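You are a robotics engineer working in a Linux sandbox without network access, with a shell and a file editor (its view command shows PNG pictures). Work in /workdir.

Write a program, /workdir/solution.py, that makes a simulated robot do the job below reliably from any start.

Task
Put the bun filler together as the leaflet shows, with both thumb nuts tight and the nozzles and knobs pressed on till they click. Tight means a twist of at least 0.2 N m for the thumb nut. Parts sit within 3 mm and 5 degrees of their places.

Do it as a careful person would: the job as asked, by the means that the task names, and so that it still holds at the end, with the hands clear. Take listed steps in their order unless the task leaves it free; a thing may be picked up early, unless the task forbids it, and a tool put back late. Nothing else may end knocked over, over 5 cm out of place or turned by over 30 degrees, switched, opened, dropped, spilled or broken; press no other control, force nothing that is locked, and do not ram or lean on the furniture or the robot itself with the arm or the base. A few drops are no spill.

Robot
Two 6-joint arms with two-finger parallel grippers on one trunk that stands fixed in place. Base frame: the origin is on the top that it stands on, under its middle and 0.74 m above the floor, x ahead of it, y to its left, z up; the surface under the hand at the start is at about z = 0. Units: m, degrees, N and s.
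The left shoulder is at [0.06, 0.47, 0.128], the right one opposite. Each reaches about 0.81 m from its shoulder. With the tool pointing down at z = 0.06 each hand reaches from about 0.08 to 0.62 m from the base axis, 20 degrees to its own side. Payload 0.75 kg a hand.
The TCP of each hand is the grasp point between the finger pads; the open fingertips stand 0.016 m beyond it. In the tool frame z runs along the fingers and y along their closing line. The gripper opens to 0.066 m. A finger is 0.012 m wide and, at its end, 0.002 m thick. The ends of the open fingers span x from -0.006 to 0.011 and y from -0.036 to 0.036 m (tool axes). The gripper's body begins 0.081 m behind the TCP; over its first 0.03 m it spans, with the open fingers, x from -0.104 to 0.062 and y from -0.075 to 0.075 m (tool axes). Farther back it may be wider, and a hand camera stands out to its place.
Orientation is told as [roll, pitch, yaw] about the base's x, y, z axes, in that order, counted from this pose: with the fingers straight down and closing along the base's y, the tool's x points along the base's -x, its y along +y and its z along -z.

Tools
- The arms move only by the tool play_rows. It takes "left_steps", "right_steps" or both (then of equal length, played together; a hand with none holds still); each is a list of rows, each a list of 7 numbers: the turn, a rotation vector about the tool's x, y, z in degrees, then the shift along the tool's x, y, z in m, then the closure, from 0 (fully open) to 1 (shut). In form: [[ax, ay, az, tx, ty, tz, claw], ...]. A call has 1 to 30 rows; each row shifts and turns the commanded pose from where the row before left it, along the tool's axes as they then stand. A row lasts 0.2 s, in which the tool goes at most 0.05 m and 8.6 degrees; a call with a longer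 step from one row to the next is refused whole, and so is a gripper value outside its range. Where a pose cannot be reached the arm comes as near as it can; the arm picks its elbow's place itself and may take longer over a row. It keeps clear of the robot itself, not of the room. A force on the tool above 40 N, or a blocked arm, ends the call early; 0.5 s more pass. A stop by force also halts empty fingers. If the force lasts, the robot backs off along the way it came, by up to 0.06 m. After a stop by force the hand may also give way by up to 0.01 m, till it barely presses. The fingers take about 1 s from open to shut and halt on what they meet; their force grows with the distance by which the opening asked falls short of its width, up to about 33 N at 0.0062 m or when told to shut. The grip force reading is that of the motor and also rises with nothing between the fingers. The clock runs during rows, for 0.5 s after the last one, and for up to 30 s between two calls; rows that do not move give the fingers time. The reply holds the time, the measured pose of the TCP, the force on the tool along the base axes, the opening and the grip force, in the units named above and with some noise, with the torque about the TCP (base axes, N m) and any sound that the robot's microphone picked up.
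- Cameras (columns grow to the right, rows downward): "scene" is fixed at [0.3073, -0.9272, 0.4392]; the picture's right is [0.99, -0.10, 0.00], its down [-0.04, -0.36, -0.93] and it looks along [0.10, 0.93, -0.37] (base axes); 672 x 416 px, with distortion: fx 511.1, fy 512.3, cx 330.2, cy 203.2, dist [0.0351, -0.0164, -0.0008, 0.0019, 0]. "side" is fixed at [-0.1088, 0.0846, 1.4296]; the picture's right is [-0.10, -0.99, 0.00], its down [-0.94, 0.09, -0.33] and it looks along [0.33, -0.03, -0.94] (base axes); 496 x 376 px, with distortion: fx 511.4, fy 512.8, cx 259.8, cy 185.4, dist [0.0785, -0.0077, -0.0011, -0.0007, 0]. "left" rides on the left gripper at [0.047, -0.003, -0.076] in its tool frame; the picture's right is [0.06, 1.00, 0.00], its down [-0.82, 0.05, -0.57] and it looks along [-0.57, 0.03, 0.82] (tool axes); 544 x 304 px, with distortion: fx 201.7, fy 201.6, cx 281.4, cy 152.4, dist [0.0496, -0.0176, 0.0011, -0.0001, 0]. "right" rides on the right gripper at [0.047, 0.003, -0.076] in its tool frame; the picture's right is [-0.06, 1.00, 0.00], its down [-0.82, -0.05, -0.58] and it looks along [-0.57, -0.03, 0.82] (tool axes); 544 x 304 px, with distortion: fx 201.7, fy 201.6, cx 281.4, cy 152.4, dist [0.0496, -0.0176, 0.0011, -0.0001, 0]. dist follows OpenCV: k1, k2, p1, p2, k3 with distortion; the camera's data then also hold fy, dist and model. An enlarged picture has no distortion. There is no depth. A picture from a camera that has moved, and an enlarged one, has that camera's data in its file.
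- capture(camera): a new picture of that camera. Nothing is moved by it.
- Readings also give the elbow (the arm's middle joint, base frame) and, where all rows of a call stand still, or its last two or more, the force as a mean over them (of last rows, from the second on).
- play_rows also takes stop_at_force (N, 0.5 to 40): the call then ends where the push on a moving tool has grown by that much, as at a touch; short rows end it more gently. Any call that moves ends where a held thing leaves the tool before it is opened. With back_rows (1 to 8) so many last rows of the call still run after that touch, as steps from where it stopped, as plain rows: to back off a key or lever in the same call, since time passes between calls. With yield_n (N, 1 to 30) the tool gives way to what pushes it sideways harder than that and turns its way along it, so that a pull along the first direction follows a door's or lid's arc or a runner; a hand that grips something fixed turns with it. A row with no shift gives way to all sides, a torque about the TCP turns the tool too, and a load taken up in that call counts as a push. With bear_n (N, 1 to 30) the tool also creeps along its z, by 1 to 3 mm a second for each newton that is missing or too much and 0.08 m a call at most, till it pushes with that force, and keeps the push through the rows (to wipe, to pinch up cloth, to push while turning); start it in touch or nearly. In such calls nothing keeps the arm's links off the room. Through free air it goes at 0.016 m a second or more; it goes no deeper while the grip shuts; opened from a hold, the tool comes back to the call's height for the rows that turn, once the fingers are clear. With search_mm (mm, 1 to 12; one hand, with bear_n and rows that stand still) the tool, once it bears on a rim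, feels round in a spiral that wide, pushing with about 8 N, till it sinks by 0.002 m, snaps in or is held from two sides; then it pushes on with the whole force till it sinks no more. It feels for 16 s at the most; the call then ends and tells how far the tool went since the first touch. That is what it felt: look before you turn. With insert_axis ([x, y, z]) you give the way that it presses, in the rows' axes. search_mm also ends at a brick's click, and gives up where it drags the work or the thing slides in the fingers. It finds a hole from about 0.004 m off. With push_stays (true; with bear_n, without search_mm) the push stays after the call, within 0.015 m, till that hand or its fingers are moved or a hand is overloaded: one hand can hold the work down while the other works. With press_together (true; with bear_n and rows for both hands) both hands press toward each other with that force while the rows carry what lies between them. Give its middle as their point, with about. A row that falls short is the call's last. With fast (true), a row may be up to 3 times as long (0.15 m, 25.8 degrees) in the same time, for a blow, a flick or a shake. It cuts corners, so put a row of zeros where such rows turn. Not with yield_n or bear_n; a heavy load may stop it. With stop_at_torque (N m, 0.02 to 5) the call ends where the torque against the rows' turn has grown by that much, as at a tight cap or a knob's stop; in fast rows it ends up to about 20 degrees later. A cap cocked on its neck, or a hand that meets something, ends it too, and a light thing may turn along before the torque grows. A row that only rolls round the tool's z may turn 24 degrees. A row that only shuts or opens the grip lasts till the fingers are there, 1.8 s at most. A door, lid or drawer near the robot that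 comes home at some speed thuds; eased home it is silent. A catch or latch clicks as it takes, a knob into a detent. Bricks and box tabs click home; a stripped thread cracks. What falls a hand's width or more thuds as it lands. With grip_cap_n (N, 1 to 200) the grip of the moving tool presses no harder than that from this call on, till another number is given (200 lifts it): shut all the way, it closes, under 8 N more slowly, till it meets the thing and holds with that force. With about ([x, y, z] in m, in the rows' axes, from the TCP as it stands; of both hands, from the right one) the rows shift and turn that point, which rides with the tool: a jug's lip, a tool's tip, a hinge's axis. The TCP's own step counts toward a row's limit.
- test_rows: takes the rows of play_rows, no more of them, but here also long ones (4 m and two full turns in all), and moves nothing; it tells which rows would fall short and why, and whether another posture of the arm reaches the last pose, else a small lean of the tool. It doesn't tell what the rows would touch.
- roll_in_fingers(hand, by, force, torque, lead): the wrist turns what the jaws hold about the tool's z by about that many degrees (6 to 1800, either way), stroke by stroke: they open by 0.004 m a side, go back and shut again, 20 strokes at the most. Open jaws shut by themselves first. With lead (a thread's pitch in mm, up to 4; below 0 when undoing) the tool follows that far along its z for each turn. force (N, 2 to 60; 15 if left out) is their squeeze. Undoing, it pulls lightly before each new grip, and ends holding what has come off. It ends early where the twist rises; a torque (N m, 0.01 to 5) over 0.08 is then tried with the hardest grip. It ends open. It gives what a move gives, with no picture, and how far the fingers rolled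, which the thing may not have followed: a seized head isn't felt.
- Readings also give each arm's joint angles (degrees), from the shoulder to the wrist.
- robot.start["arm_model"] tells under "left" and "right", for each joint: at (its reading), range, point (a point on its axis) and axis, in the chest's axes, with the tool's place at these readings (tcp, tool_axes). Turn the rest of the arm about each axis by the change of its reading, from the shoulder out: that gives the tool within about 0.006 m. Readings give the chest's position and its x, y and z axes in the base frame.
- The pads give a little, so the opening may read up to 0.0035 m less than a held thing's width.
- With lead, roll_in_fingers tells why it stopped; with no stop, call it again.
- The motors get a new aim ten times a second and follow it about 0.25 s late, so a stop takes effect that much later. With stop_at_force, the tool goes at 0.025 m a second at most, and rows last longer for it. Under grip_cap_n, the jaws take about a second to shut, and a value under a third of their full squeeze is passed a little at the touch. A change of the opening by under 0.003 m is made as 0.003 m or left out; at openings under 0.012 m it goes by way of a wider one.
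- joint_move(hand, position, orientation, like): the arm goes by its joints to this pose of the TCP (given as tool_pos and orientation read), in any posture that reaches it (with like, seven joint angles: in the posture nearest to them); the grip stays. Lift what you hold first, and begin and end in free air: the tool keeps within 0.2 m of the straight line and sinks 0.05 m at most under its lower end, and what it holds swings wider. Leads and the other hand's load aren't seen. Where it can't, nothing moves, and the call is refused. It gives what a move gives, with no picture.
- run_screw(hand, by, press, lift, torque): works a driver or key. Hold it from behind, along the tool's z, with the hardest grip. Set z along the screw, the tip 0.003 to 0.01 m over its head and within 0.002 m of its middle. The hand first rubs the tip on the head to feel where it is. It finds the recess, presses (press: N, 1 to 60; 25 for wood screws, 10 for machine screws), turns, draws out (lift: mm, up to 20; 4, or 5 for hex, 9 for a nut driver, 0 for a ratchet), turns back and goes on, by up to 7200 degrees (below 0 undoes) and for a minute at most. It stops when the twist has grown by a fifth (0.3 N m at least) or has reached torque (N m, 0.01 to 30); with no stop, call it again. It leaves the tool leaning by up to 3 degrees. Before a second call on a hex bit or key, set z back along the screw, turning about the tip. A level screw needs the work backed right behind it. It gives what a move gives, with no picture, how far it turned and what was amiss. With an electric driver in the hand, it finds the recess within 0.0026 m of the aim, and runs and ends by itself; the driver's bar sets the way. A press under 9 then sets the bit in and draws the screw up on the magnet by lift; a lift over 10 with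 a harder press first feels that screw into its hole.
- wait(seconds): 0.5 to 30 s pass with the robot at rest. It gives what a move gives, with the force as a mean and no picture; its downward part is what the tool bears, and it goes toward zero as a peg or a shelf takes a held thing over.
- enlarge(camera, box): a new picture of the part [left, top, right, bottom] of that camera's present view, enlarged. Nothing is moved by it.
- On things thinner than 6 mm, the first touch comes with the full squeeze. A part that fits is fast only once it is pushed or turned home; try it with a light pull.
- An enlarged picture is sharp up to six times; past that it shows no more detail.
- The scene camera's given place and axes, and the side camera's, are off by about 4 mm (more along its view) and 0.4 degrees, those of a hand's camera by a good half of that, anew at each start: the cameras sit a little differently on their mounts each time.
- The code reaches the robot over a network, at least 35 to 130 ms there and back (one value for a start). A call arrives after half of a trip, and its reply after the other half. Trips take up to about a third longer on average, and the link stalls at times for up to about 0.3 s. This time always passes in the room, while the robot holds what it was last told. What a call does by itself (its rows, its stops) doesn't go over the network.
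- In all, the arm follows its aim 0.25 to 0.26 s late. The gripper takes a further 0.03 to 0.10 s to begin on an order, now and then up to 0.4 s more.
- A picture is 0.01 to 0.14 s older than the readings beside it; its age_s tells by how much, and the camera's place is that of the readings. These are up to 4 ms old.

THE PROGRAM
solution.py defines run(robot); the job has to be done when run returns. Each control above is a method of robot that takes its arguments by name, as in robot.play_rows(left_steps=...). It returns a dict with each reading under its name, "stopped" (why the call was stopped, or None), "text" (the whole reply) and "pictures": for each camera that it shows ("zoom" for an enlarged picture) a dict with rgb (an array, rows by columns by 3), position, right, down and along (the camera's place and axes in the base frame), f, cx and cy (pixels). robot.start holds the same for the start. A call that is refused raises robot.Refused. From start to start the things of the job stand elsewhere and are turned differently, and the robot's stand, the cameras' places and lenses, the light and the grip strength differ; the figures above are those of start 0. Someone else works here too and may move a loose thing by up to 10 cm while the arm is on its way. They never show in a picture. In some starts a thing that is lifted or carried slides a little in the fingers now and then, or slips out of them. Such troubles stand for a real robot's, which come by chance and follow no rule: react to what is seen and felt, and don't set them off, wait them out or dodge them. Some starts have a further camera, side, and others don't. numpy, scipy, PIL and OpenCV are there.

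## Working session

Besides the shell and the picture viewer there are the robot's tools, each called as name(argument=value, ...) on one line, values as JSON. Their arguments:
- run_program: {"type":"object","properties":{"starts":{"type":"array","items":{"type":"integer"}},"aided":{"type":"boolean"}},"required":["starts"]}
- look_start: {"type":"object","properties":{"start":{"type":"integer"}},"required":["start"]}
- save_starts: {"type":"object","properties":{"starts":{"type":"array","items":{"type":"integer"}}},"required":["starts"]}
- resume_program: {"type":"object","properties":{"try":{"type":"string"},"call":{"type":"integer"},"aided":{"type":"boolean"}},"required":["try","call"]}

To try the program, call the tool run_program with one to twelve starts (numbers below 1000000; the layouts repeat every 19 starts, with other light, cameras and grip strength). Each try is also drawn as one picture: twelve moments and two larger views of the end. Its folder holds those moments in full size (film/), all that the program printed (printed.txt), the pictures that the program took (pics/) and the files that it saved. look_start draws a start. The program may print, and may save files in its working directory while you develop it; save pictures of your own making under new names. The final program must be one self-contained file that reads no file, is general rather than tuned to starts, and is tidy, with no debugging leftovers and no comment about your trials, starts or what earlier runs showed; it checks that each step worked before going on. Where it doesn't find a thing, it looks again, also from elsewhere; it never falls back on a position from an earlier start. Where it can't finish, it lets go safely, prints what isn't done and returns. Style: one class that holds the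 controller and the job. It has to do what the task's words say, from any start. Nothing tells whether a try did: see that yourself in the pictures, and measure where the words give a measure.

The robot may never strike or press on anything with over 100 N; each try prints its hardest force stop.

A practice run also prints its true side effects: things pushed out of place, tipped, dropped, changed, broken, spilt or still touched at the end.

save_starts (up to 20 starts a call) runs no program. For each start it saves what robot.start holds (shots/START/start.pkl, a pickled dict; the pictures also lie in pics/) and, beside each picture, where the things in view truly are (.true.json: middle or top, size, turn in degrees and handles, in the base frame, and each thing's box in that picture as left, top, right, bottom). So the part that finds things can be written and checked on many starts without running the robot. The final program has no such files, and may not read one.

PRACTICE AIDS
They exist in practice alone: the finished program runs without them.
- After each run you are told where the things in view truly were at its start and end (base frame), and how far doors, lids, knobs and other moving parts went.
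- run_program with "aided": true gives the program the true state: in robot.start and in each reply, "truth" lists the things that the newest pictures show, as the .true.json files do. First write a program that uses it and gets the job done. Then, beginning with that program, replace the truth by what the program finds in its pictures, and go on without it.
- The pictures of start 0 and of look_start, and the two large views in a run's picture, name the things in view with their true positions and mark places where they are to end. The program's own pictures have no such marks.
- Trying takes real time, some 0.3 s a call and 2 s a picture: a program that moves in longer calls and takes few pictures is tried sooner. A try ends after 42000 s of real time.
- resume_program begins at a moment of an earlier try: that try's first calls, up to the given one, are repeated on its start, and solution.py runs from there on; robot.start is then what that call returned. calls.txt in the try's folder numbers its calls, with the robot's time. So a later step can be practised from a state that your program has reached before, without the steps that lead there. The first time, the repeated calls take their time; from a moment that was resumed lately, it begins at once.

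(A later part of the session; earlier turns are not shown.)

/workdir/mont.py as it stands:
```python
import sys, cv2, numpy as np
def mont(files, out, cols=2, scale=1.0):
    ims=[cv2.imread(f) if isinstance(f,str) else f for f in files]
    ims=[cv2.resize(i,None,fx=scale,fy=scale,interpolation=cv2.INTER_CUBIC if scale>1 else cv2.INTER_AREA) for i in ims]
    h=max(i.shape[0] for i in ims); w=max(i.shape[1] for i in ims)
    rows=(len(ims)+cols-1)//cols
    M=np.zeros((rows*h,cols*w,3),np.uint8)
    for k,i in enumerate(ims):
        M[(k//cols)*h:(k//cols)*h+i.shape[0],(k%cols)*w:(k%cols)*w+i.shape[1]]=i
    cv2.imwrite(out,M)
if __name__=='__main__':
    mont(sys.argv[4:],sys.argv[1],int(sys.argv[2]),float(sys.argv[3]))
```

View /workdir/v/a.png

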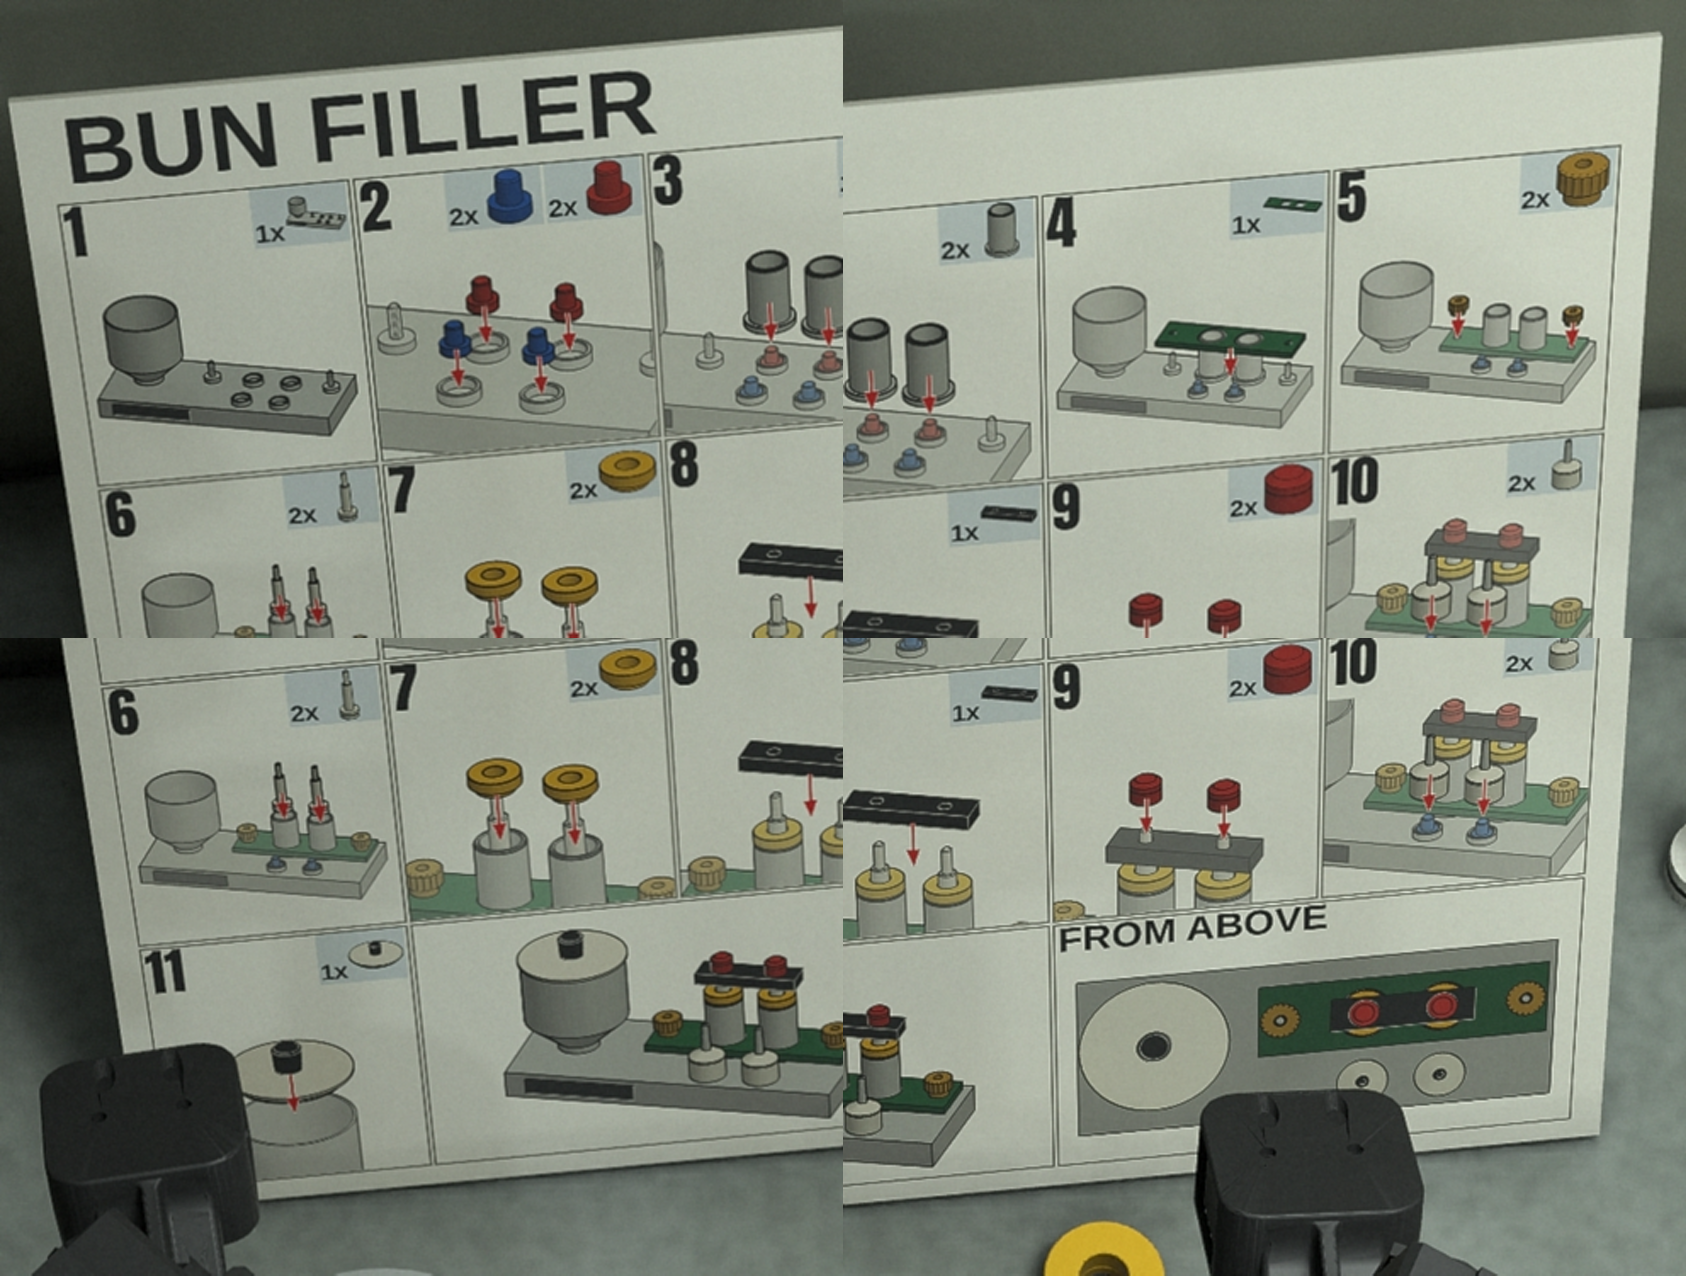

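View /workdir/v/b.png

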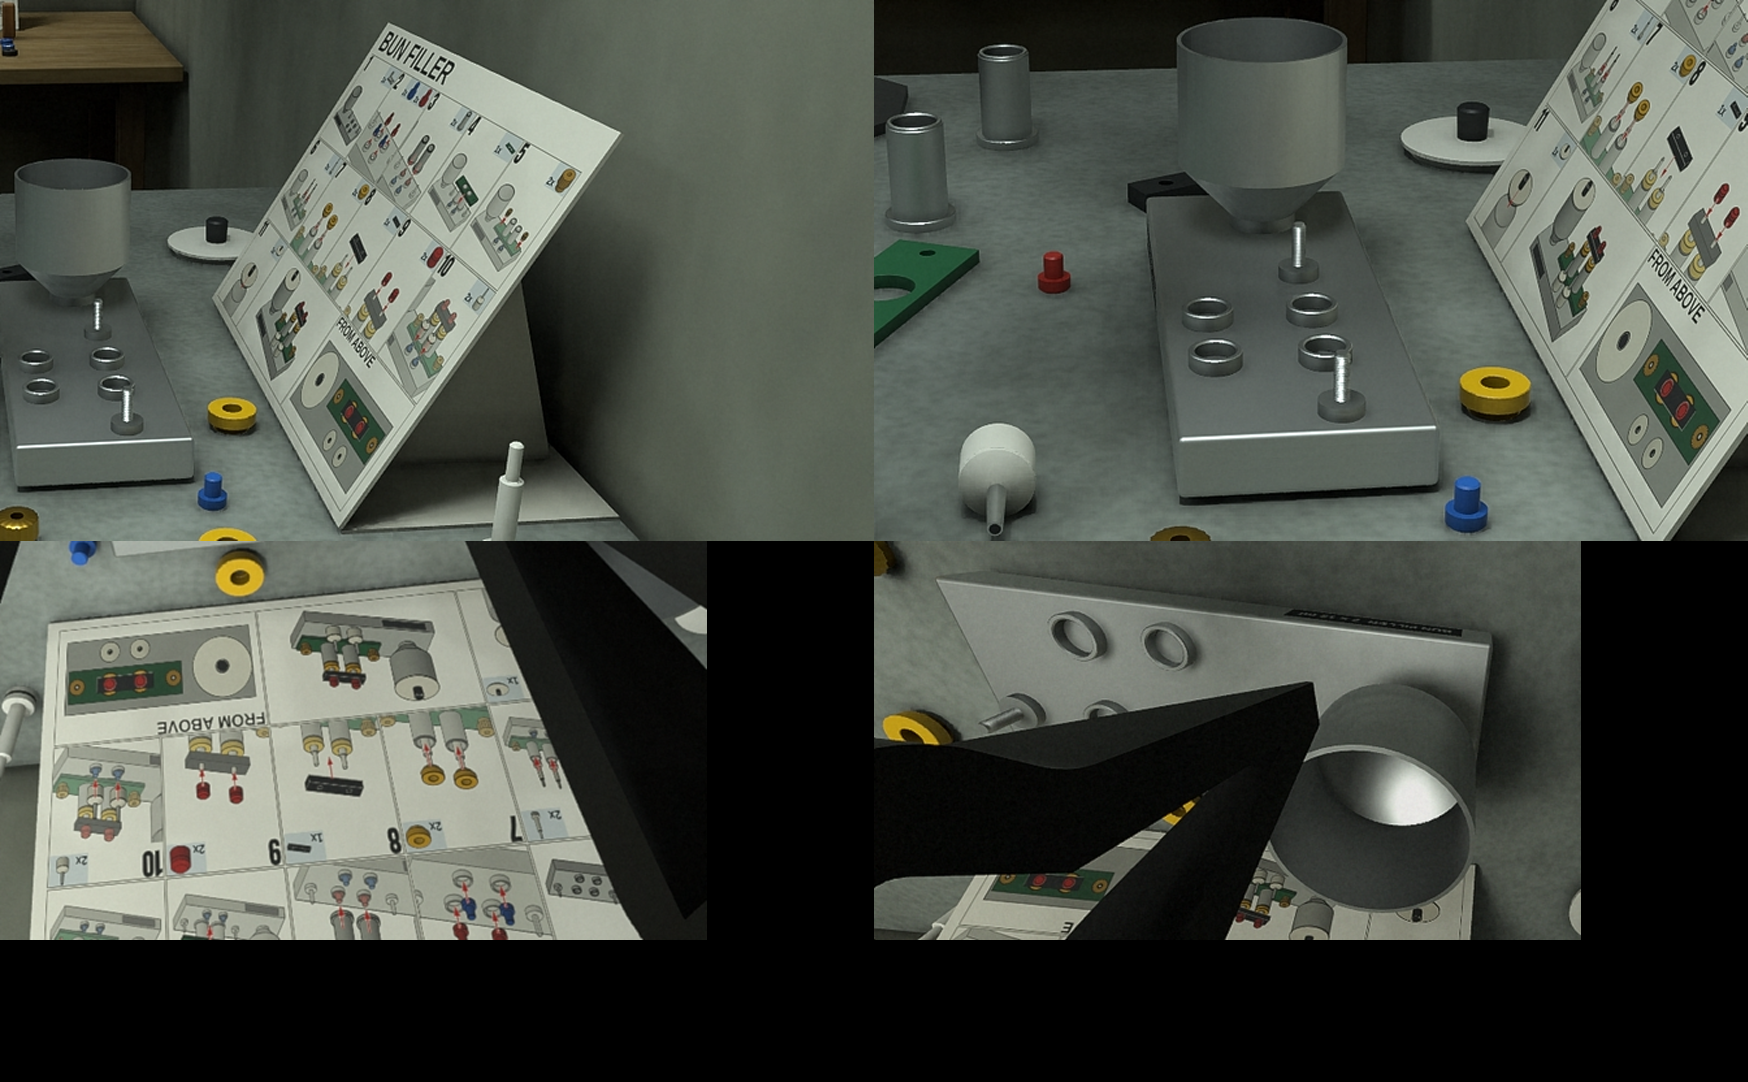

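```bash
cd /workdir; python3 - <<'EOF'
import json, pickle, numpy as np
from mont import mont
for s in range(19):
    d=pickle.load(open(f'shots/{s}/start.pkl','rb'))
    t=json.load(open(f'shots/{s}/pics/000_scene.true.json'))['things']
    print(s, list(d['pictures']), 'scene',d['pictures']['scene']['position'], d['pictures']['scene']['rgb'].shape, round(d['pictures']['scene']['f']), 'side', d['pictures']['side']['position'] if 'side' in d['pictures'] else None, d['pictures']['left']['rgb'].shape, d['pictures']['left']['f'], len(t))
    print('   ', '; '.join(f"{x['name']} {x['centre'][:2]} {x['yaw']:.0f}/{x['tilt']}" for x in t if x['name'] in('filler base','nozzle','clamp plate','push bar','hopper lid') or x['tilt']!=0))
mont([f'shots/{s}/pics/000_scene.png' for s in range(0,9)],'v/a.png',3,1)
mont([f'shots/{s}/pics/000_scene.png' for s in range(9,19)],'v/b.png',3,1)
mont([f'shots/{s}/pics/000_side.png' for s in range(0,19)],'v/c.png',4,1)
EOF
```

```text
0 ['scene', 'right', 'left', 'side'] scene [ 0.3073 -0.9272  0.4392] (416, 672, 3) 511 side [-0.1088  0.0846  1.4296] (304, 544, 3) 201.7 16
    filler base [0.404, 0.005] -90/0; clamp plate [0.17, 0.075] 67/0; push bar [0.381, 0.266] -153/0; hopper lid [0.585, 0.338] 109/0; nozzle [0.169, -0.168] 114/90
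1 ['scene', 'right', 'left', 'side'] scene [ 0.1723 -0.8741  0.4067] (416, 672, 3) 561 side [ 0.0613 -0.4639  0.9423] (304, 544, 3) 201.7 16
    filler base [0.348, 0.02] -90/0; clamp plate [0.211, 0.349] 92/0; push bar [0.395, 0.283] -76/0; hopper lid [0.589, 0.316] -136/0; nozzle [0.164, -0.216] 174/90
2 ['scene', 'right', 'left', 'side'] scene [-0.2447 -0.0203  1.4315] (416, 672, 3) 561 side [0.1349 0.3611 1.1109] (304, 544, 3) 201.7 16
    filler base [0.444, -0.091] 84/0; clamp plate [0.225, 0.343] -46/0; push bar [0.436, 0.22] 98/0; hopper lid [0.558, 0.269] -29/0; nozzle [0.122, -0.311] -147/90
3 ['scene', 'right', 'left', 'side'] scene [ 0.325  -0.8989  0.5538] (416, 672, 3) 485 side [-0.0873 -0.2951  1.3936] (304, 544, 3) 201.7 16
    filler base [0.397, -0.03] -90/0; clamp plate [0.129, 0.265] 46/0; push bar [0.437, 0.275] -148/0; hopper lid [0.606, 0.331] 118/0; nozzle [0.169, -0.205] 171/90
4 ['scene', 'right', 'left', 'side'] scene [ 0.0203 -0.861   0.4976] (416, 672, 3) 561 side [0.5944 0.1163 1.1922] (304, 544, 3) 201.7 16
    filler base [0.398, 0.17] -90/0; clamp plate [0.135, 0.221] 50/0; push bar [0.503, 0.449] 110/0; hopper lid [0.636, 0.505] -36/0; nozzle [0.19, -0.045] 134/90
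5 ['scene', 'right', 'left', 'side'] scene [-0.2702  0.6141  0.4315] (416, 672, 3) 455 side [0.0914 0.0851 1.0736] (304, 544, 3) 201.7 16
    filler base [0.38, -0.033] -94/0; clamp plate [0.142, 0.208] -124/0; push bar [0.412, 0.349] 78/0; hopper lid [0.617, 0.266] 71/0; nozzle [0.251, -0.194] 25/90
6 ['scene', 'right', 'left', 'side'] scene [0.208  1.0005 0.3965] (416, 672, 3) 469 side [-0.0368 -0.3571  0.8942] (304, 544, 3) 201.7 16
    filler base [0.408, 0.063] -88/0; clamp plate [0.27, 0.414] 67/0; push bar [0.528, 0.296] -172/0; hopper lid [0.477, 0.406] -153/0; nozzle [0.584, -0.258] 155/90
7 ['scene', 'right', 'left', 'side'] scene [ 0.6289 -0.8605  0.4287] (416, 672, 3) 457 side [-0.1477 -0.984   0.9023] (304, 544, 3) 201.7 16
    filler base [0.366, -0.009] -87/0; clamp plate [0.217, 0.28] 22/0; push bar [0.39, 0.257] 146/0; hopper lid [0.548, 0.313] -38/0; nozzle [0.138, -0.161] 142/90
8 ['scene', 'right', 'left', 'side'] scene [-0.5079  0.884   0.5697] (416, 672, 3) 561 side [-0.5224 -1.9674  0.8288] (304, 544, 3) 201.7 16
    filler base [0.379, -0.04] -89/0; clamp plate [0.192, 0.289] 67/0; push bar [0.442, 0.217] 128/0; hopper lid [0.606, 0.205] -113/0; nozzle [0.401, -0.272] -41/90
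9 ['scene', 'right', 'left', 'side'] scene [ 0.0902 -0.8391  0.4009] (416, 672, 3) 561 side [0.0898 0.1008 1.1006] (304, 544, 3) 201.7 16
    filler base [0.394, 0.083] -89/0; clamp plate [0.137, 0.224] 44/0; push bar [0.415, 0.371] -86/0; hopper lid [0.578, 0.337] -72/0; nozzle [0.447, -0.275] -109/90
10 ['scene', 'right', 'left', 'side'] scene [ 0.1341 -0.8113  0.3914] (416, 672, 3) 519 side [0.4494 0.0326 1.1107] (304, 544, 3) 201.7 16
    filler base [0.411, 0.035] -91/0; clamp plate [0.245, 0.368] 71/0; push bar [0.442, 0.318] -91/0; hopper lid [0.633, 0.384] 144/0; nozzle [0.591, -0.212] 21/90
11 ['scene', 'right', 'left', 'side'] scene [ 0.3745 -0.9057  0.3725] (416, 672, 3) 561 side [-0.0724 -0.0199  1.0909] (304, 544, 3) 201.7 16
    filler base [0.348, 0.02] -90/0; clamp plate [0.227, 0.271] -93/0; push bar [0.122, 0.152] 84/0; hopper lid [0.532, 0.273] -11/0; nozzle [0.456, 0.07] -87/90
12 ['scene', 'right', 'left', 'side'] scene [-0.4383  0.6467  0.3857] (416, 672, 3) 561 side [ 0.0198 -0.0226  1.1357] (304, 544, 3) 201.7 16
    filler base [0.437, 0.015] -90/0; clamp plate [0.172, 0.305] 179/0; push bar [0.13, 0.004] -16/0; hopper lid [0.513, 0.318] 89/0; nozzle [0.499, -0.342] -91/90
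13 ['scene', 'right', 'left', 'side'] scene [-0.3193  0.6593  0.5308] (416, 672, 3) 535 side [-0.0782  0.3542  1.4093] (304, 544, 3) 201.7 16
    filler base [0.397, -0.03] -90/0; clamp plate [0.193, 0.262] -154/0; push bar [0.432, 0.389] 83/0; hopper lid [0.566, 0.262] 34/0; nozzle [0.276, -0.085] 152/90
14 ['scene', 'right', 'left', 'side'] scene [ 0.3742 -0.8966  0.5308] (416, 672, 3) 449 side [ 0.1074 -0.1705  1.1265] (304, 544, 3) 201.7 16
    filler base [0.391, 0.032] -88/0; clamp plate [0.267, 0.255] -93/0; push bar [0.434, 0.395] -151/0; hopper lid [0.53, 0.225] -90/0; nozzle [0.375, -0.425] 107/90
15 ['scene', 'right', 'left', 'side'] scene [ 0.1301 -0.933   0.4801] (416, 672, 3) 555 side [0.0433 0.1916 1.1124] (304, 544, 3) 201.7 16
    filler base [0.397, -0.03] -90/0; clamp plate [0.307, 0.347] 21/0; push bar [0.346, 0.202] 169/0; hopper lid [0.518, 0.35] -103/0; nozzle [0.263, -0.406] 82/90
16 ['scene', 'right', 'left', 'side'] scene [ 0.3252 -0.9895  0.4456] (416, 672, 3) 561 side [-0.2011  0.0872  1.4948] (304, 544, 3) 201.7 16
    filler base [0.397, -0.03] -90/0; clamp plate [0.298, 0.352] 83/0; push bar [0.496, 0.023] 95/0; hopper lid [0.511, 0.283] 119/0; nozzle [0.493, -0.44] -9/90
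17 ['scene', 'right', 'left', 'side'] scene [-0.3178  0.5993  0.5301] (416, 672, 3) 561 side [ 0.0814 -0.0299  1.0951] (304, 544, 3) 201.7 16
    filler base [0.394, -0.03] -90/0; clamp plate [0.294, 0.293] 87/0; push bar [0.259, 0.098] 121/0; hopper lid [0.566, 0.298] 5/0; nozzle [0.299, -0.281] -3/90
18 ['scene', 'right', 'left', 'side'] scene [ 0.2413 -0.957   0.4085] (416, 672, 3) 509 side [-0.0967  0.0421  1.4106] (304, 544, 3) 201.7 16
    filler base [0.392, -0.021] -89/0; clamp plate [0.141, 0.117] -17/0; push bar [0.461, 0.235] 17/0; hopper lid [0.634, 0.25] -87/0; nozzle [0.529, -0.398] -73/90
```

View /workdir/v/a.png

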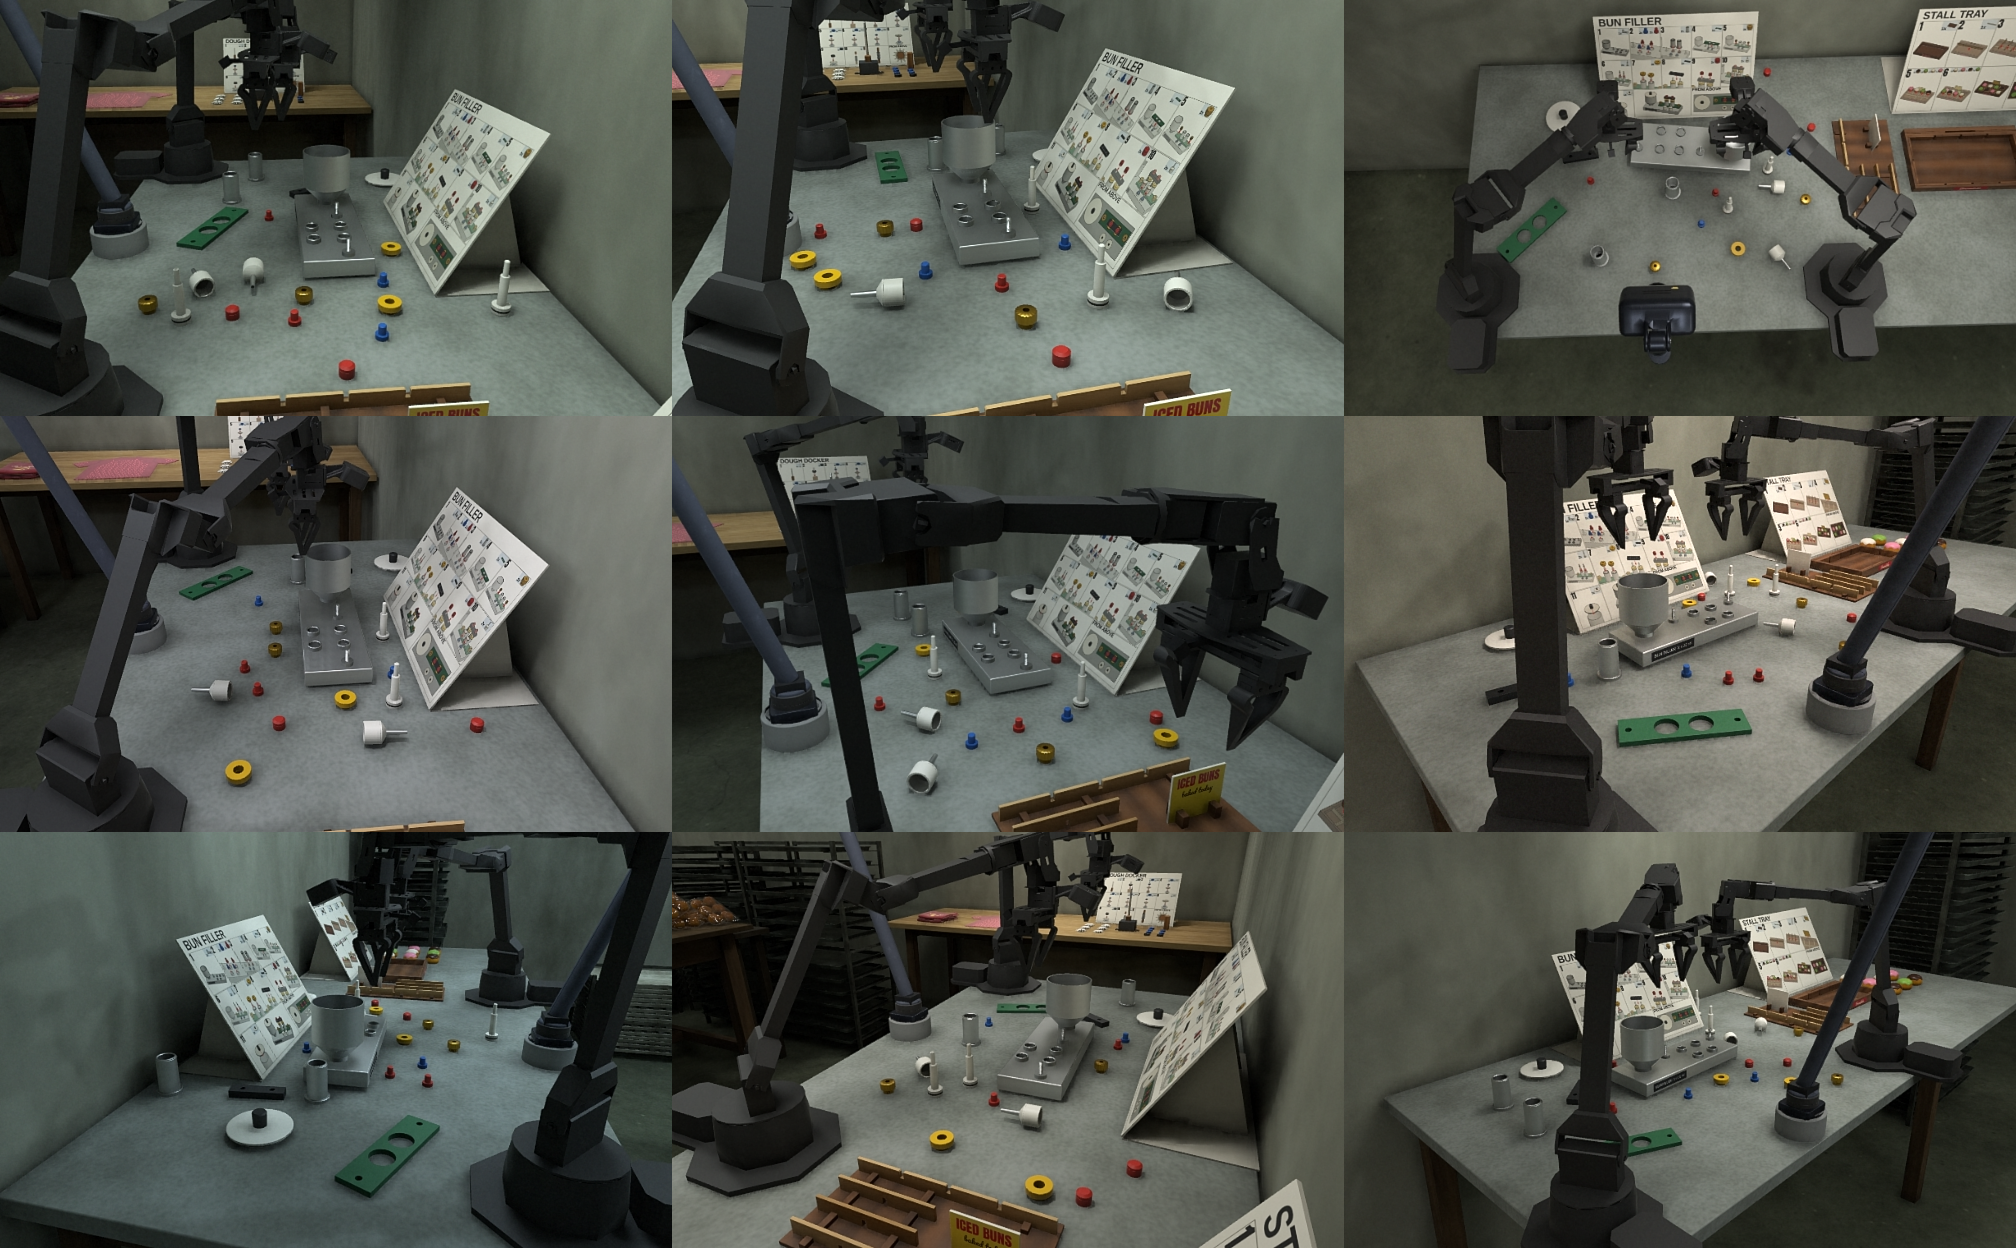

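View /workdir/v/b.png

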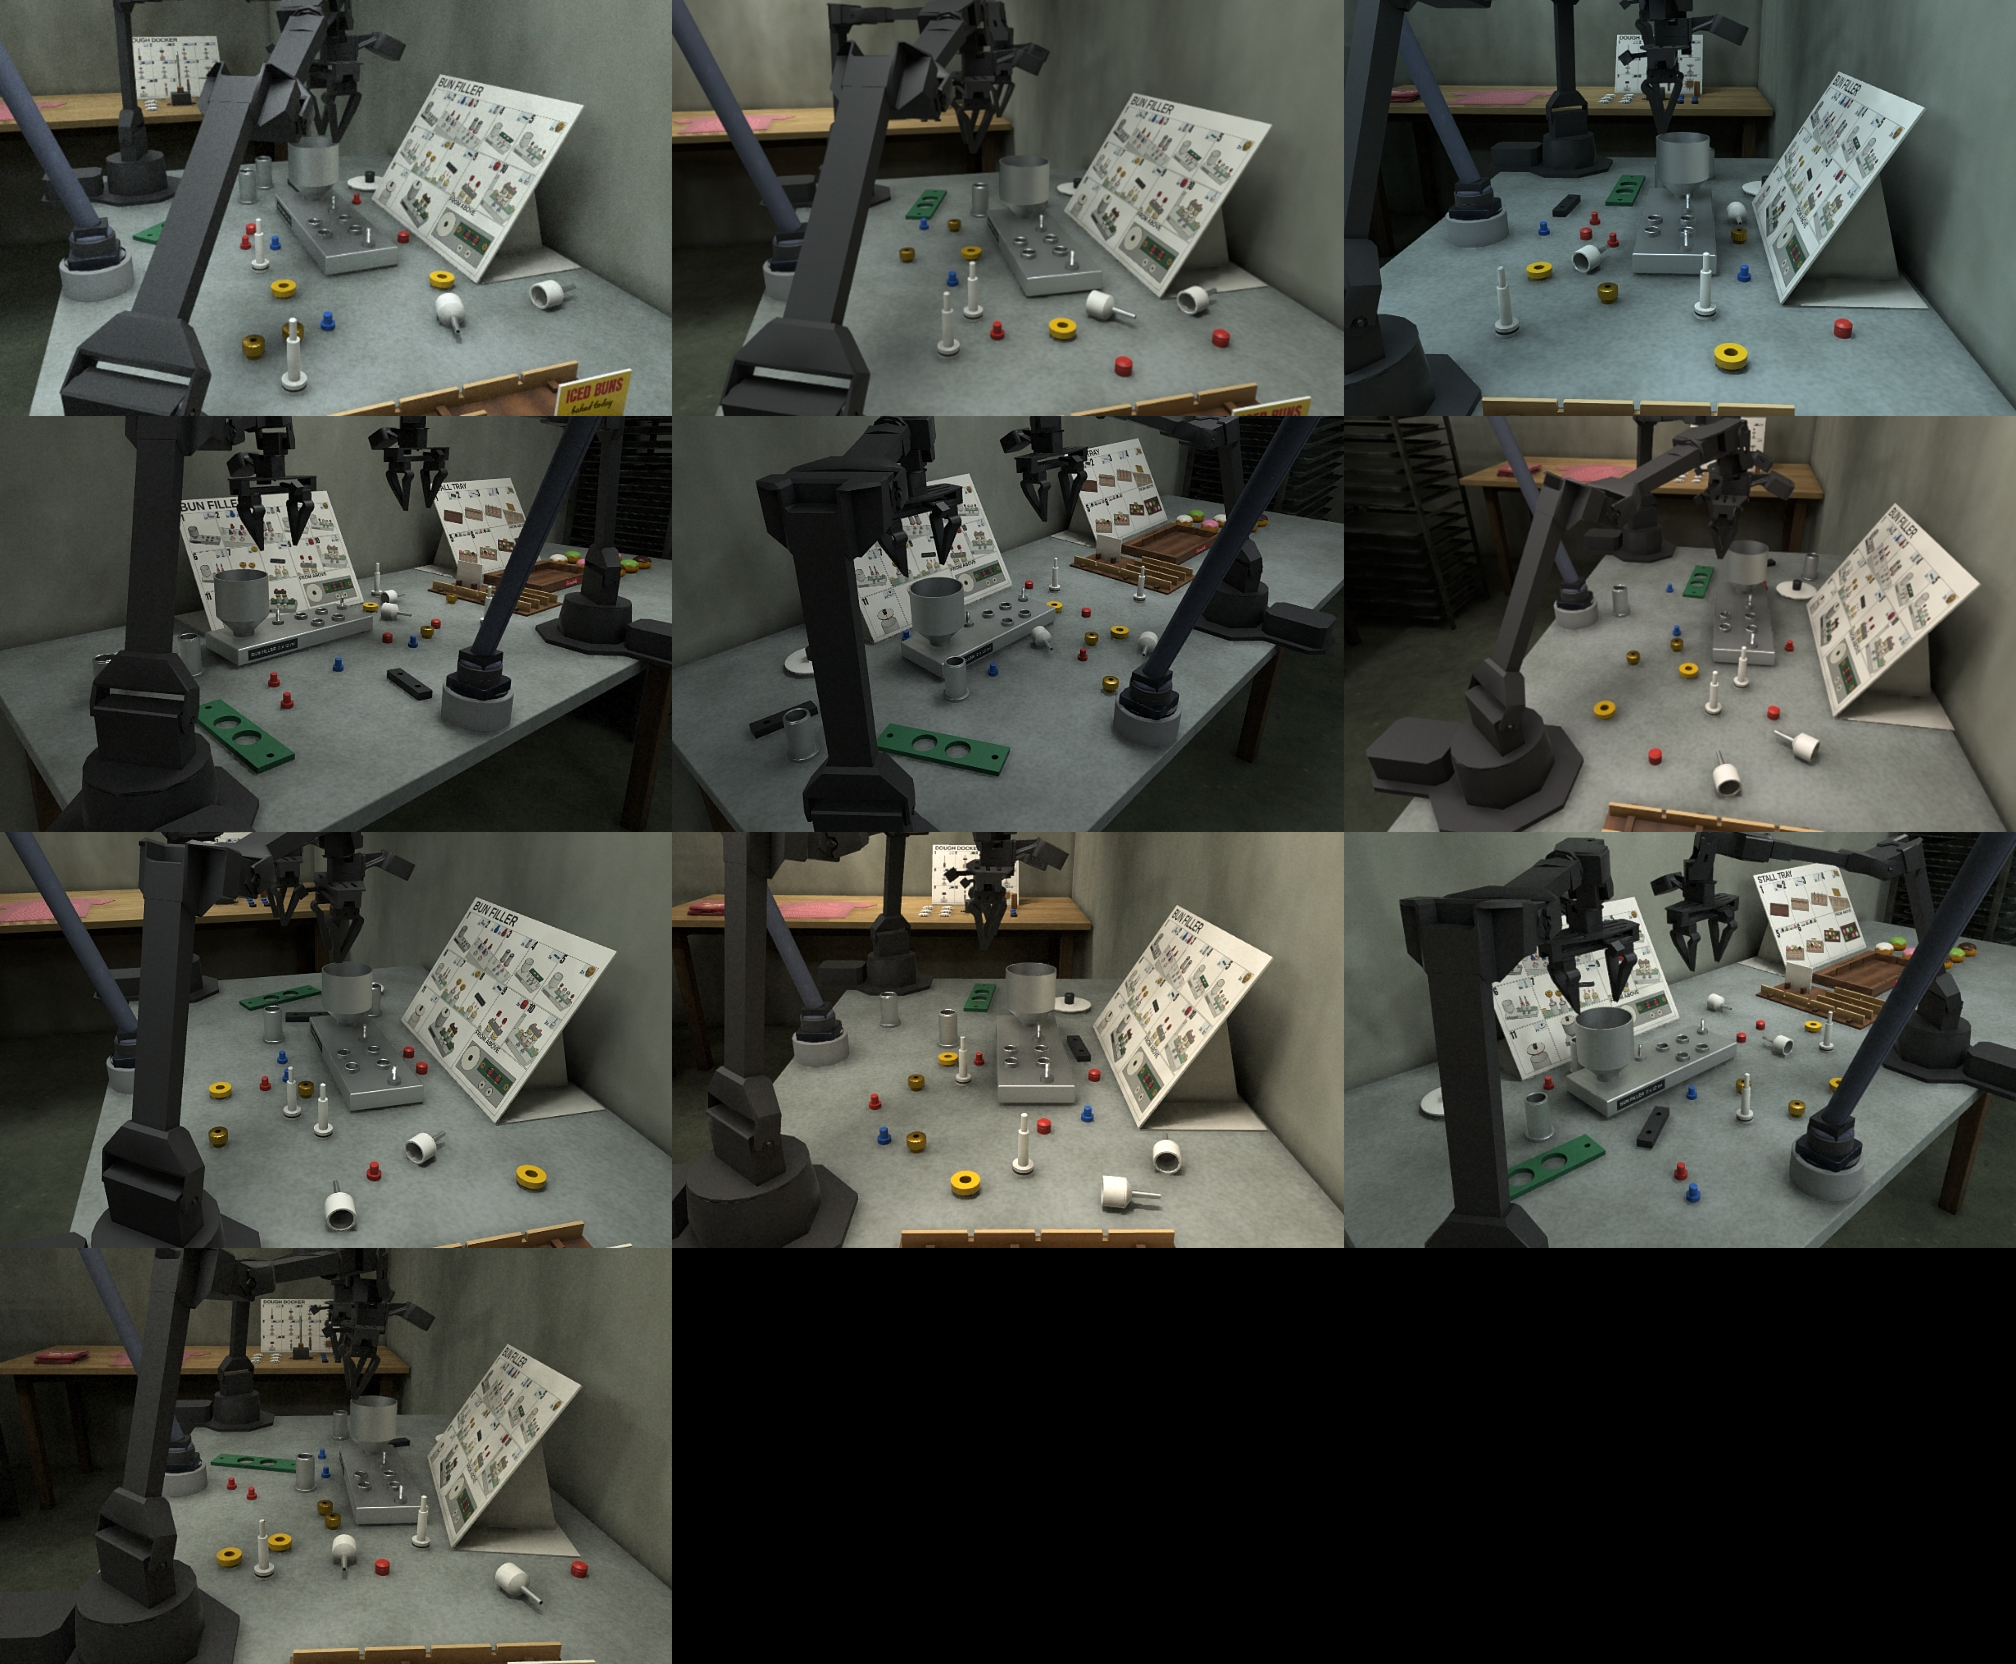

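View /workdir/v/c.png

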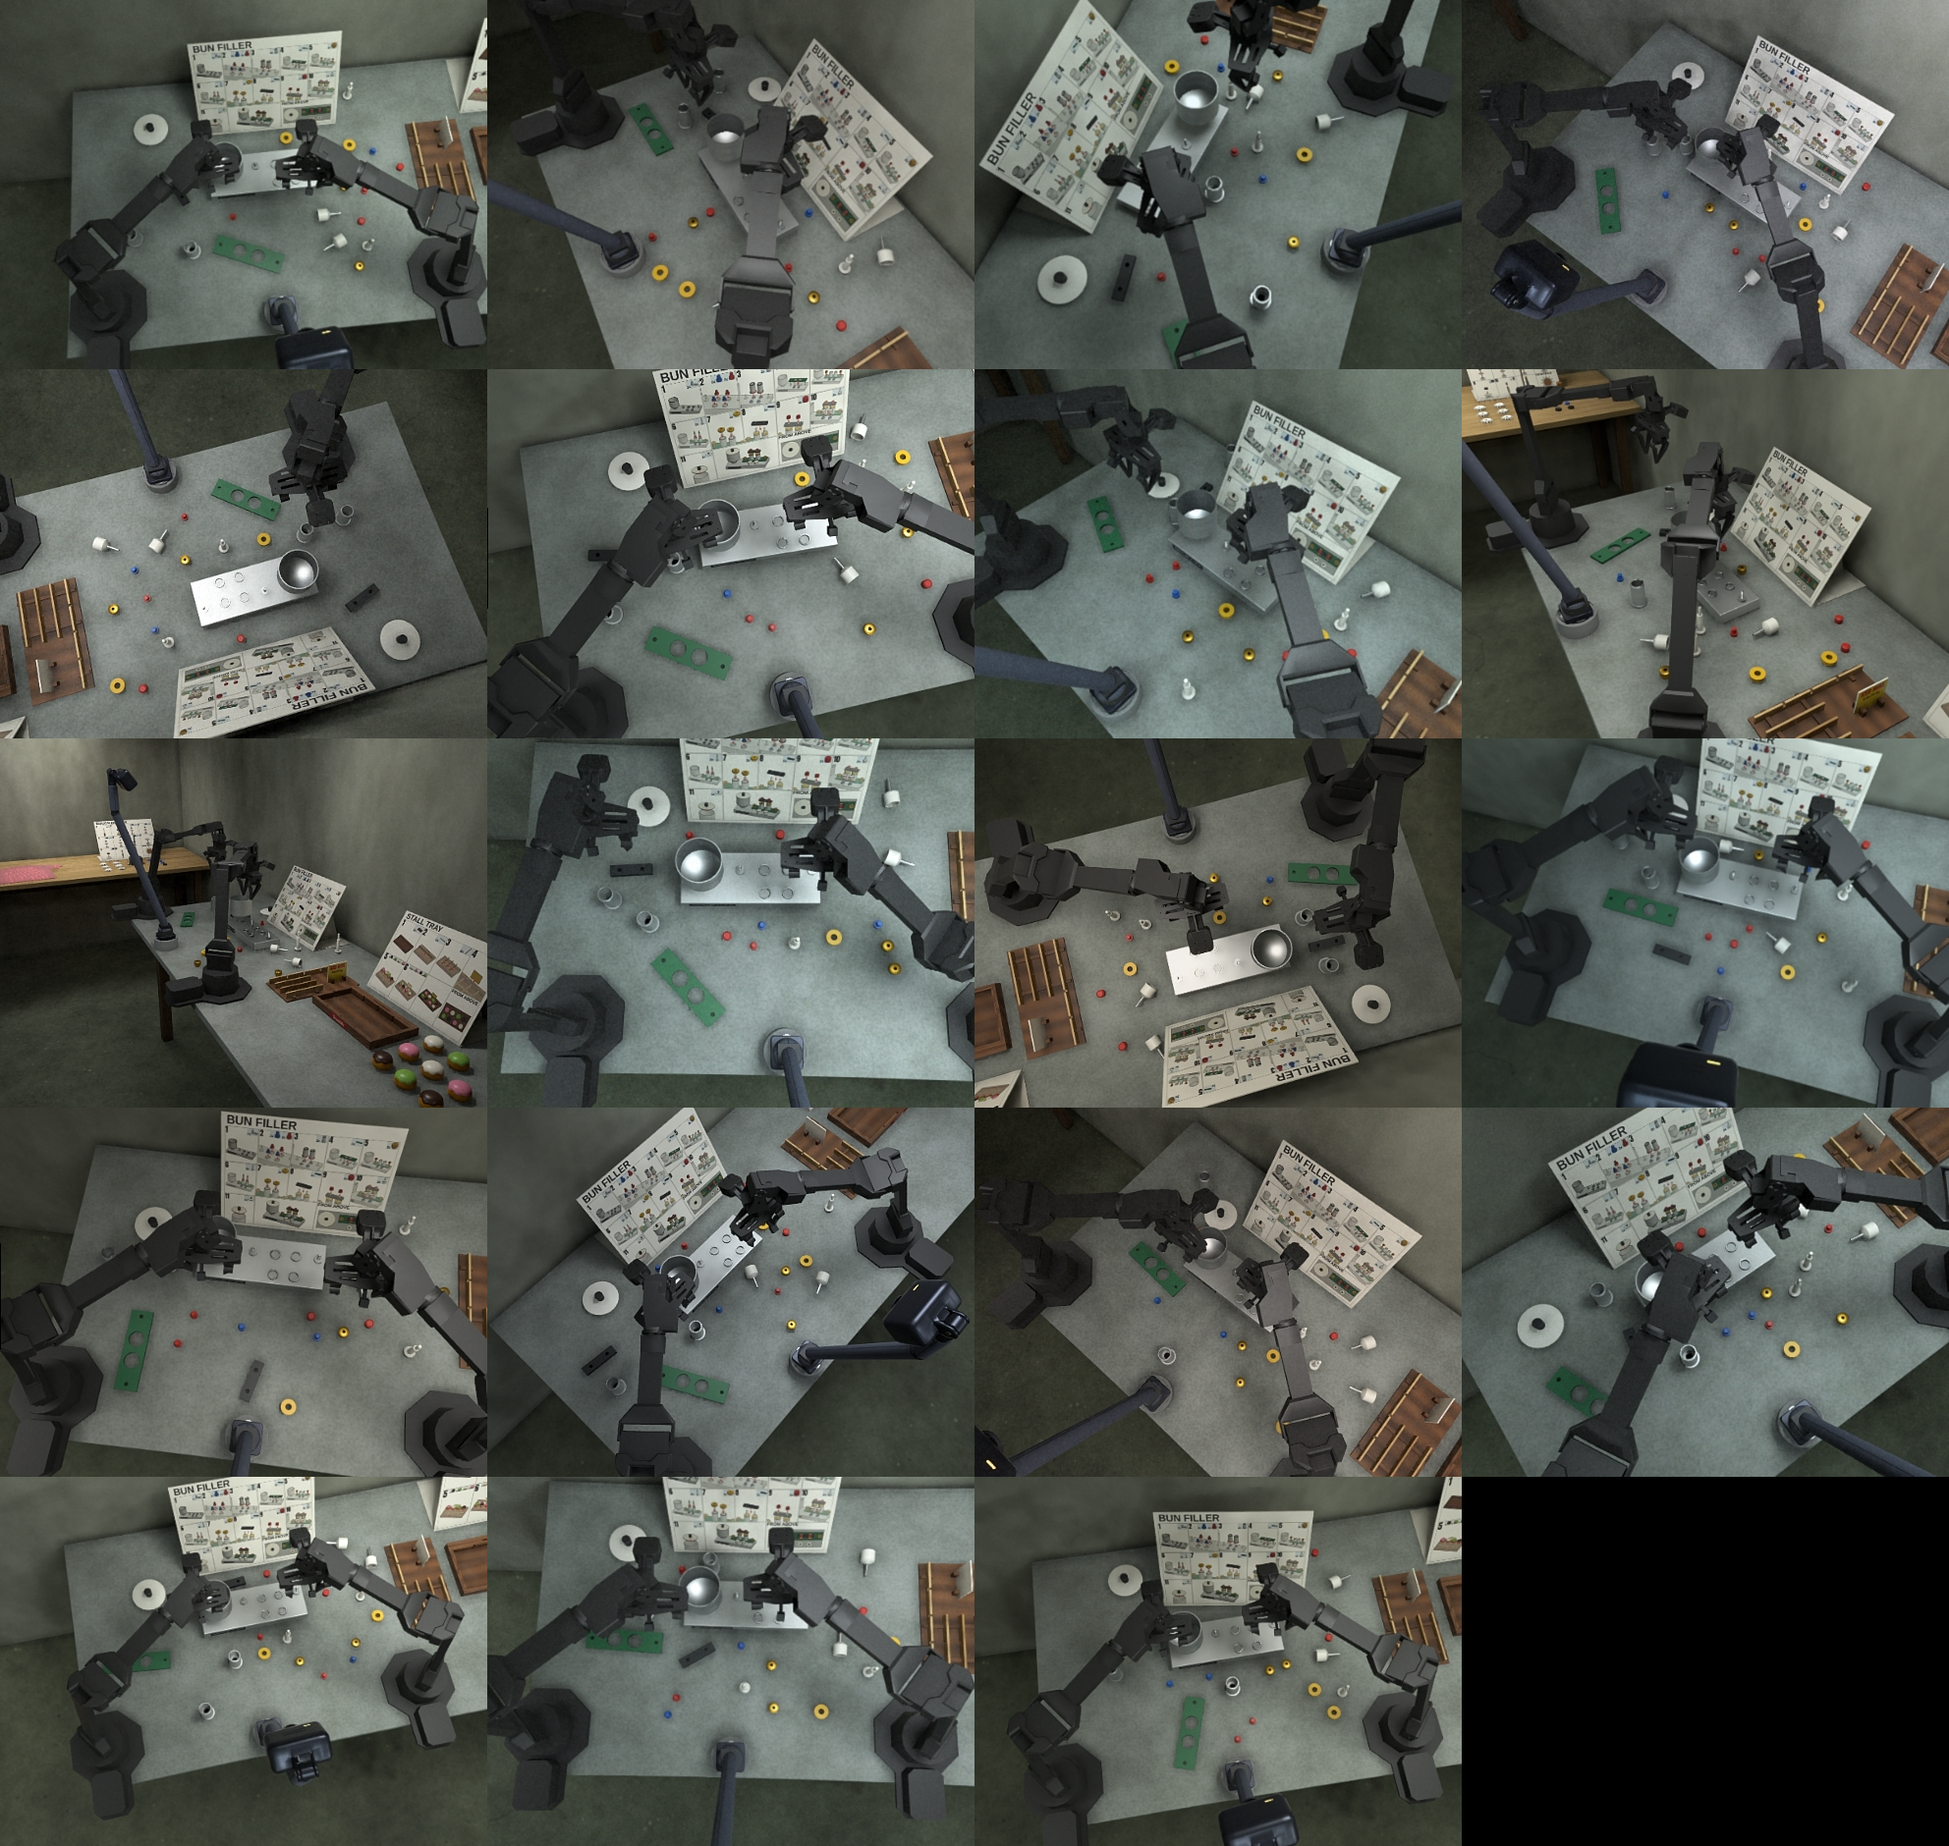

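```bash
cd /workdir; pip list 2>/dev/null | head -30; which gcc g++ clang; cat > solution.py <<'EOF'
import numpy as np, cv2, pickle, os, time, sys
def run(robot):
    print(os.getcwd(), os.listdir('.'), os.path.exists('/workdir/mont.py'), os.cpu_count(), sys.version, cv2.__version__)
    log=[]
    def rows(steps, **kw):
        t=time.time()
        r=robot.play_rows(right_steps=steps, **kw)
        print(steps[0], len(steps), '->', r['time_s'], r['right_tool_pos'], r['right_orientation'], r['right_joint angles'], r['right_force'], r['stopped'], list(r.get('pictures',{})), round(time.time()-t,2))
        return r
    Z=[0,0,0,0,0,0,0]
    r=rows([Z]); print(r['text']); print(r.keys())
    rows([Z]); rows([Z]*5)
    rows([[0,0,0,0.02,0,0,0]]*3)
    rows([Z]*3)
    for i in range(8): rows([[0,0,0,-0.001,0,0,0]])
    for i in range(8): rows([[0,0,0,0,0.001,0,0]])
    for i in range(8): rows([[0,0,0,0,0,0.001,0]])
    for i in range(8): rows([[0,0,0,0,0,-0.001,0]])
    rows([[0,0,8,0.04,0,0,0]])
    rows([[0,0,-8,-0.04,0,0,0]])
    r=robot.test_rows(right_steps=[[0,0,0,-0.5,0,0,0]]); print(r)
    r=robot.joint_move(hand='right', position=[0.3,-0.3,0.25], orientation=[0,0,30]); print(r['text'])
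    rows([Z]*3)
    r=robot.joint_move(hand='left', position=[0.25,0.45,0.3], orientation=[0,0,0]); print(r['text'])
    r=robot.joint_move(hand='right', position=[0.25,-0.45,0.3], orientation=[0,0,0]); print(r['text'])
    t=time.time(); r=robot.capture(camera='scene'); print(r.keys(), r['text'], time.time()-t)
    P=r['pictures']['scene']
    def zoom(cam,p,half):
        P=robot.start['pictures'][cam]
        d=np.array(p)-P['position']; u=P['cx']+P['f']*d@P['right']/(d@P['along']); v=P['cy']+P['f']*d@P['down']/(d@P['along'])
        H,W=P['rgb'].shape[:2]
        w=W/6/2*half; h=H/6/2*half
        t=time.time()
        r=robot.enlarge(camera=cam, box=[max(0,u-w),max(0,v-h),min(W,u+w),min(H,v+h)])
        print(cam,p,r['text'],time.time()-t)
    for p in [[0.404,-0.08,0.04],[0.404,0.12,0.1],[0.2,0.3,0.035],[0.638,-0.284,0.044],[0.46,-0.28,0.01],[0.17,0.075,0.005],[0.585,0.338,0.018],[0.30,-0.26,0.011],[0.169,-0.2,0.03]]:
        zoom('scene',p,1)
    for p in [[0.404,-0.07,0.04],[0.404,0.08,0.1],[0.17,0.075,0.005],[0.381,0.266,0.007],[0.22,-0.17,0.02]]:
        zoom('side',p,1)
EOF
```

```text
which: no gcc in (/usr/local/sbin:/usr/local/bin:/usr/sbin:/usr/bin:/sbin:/bin)
which: no g++ in (/usr/local/sbin:/usr/local/bin:/usr/sbin:/usr/bin:/sbin:/bin)
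which: no clang in (/usr/local/sbin:/usr/local/bin:/usr/sbin:/usr/bin:/sbin:/bin)
```

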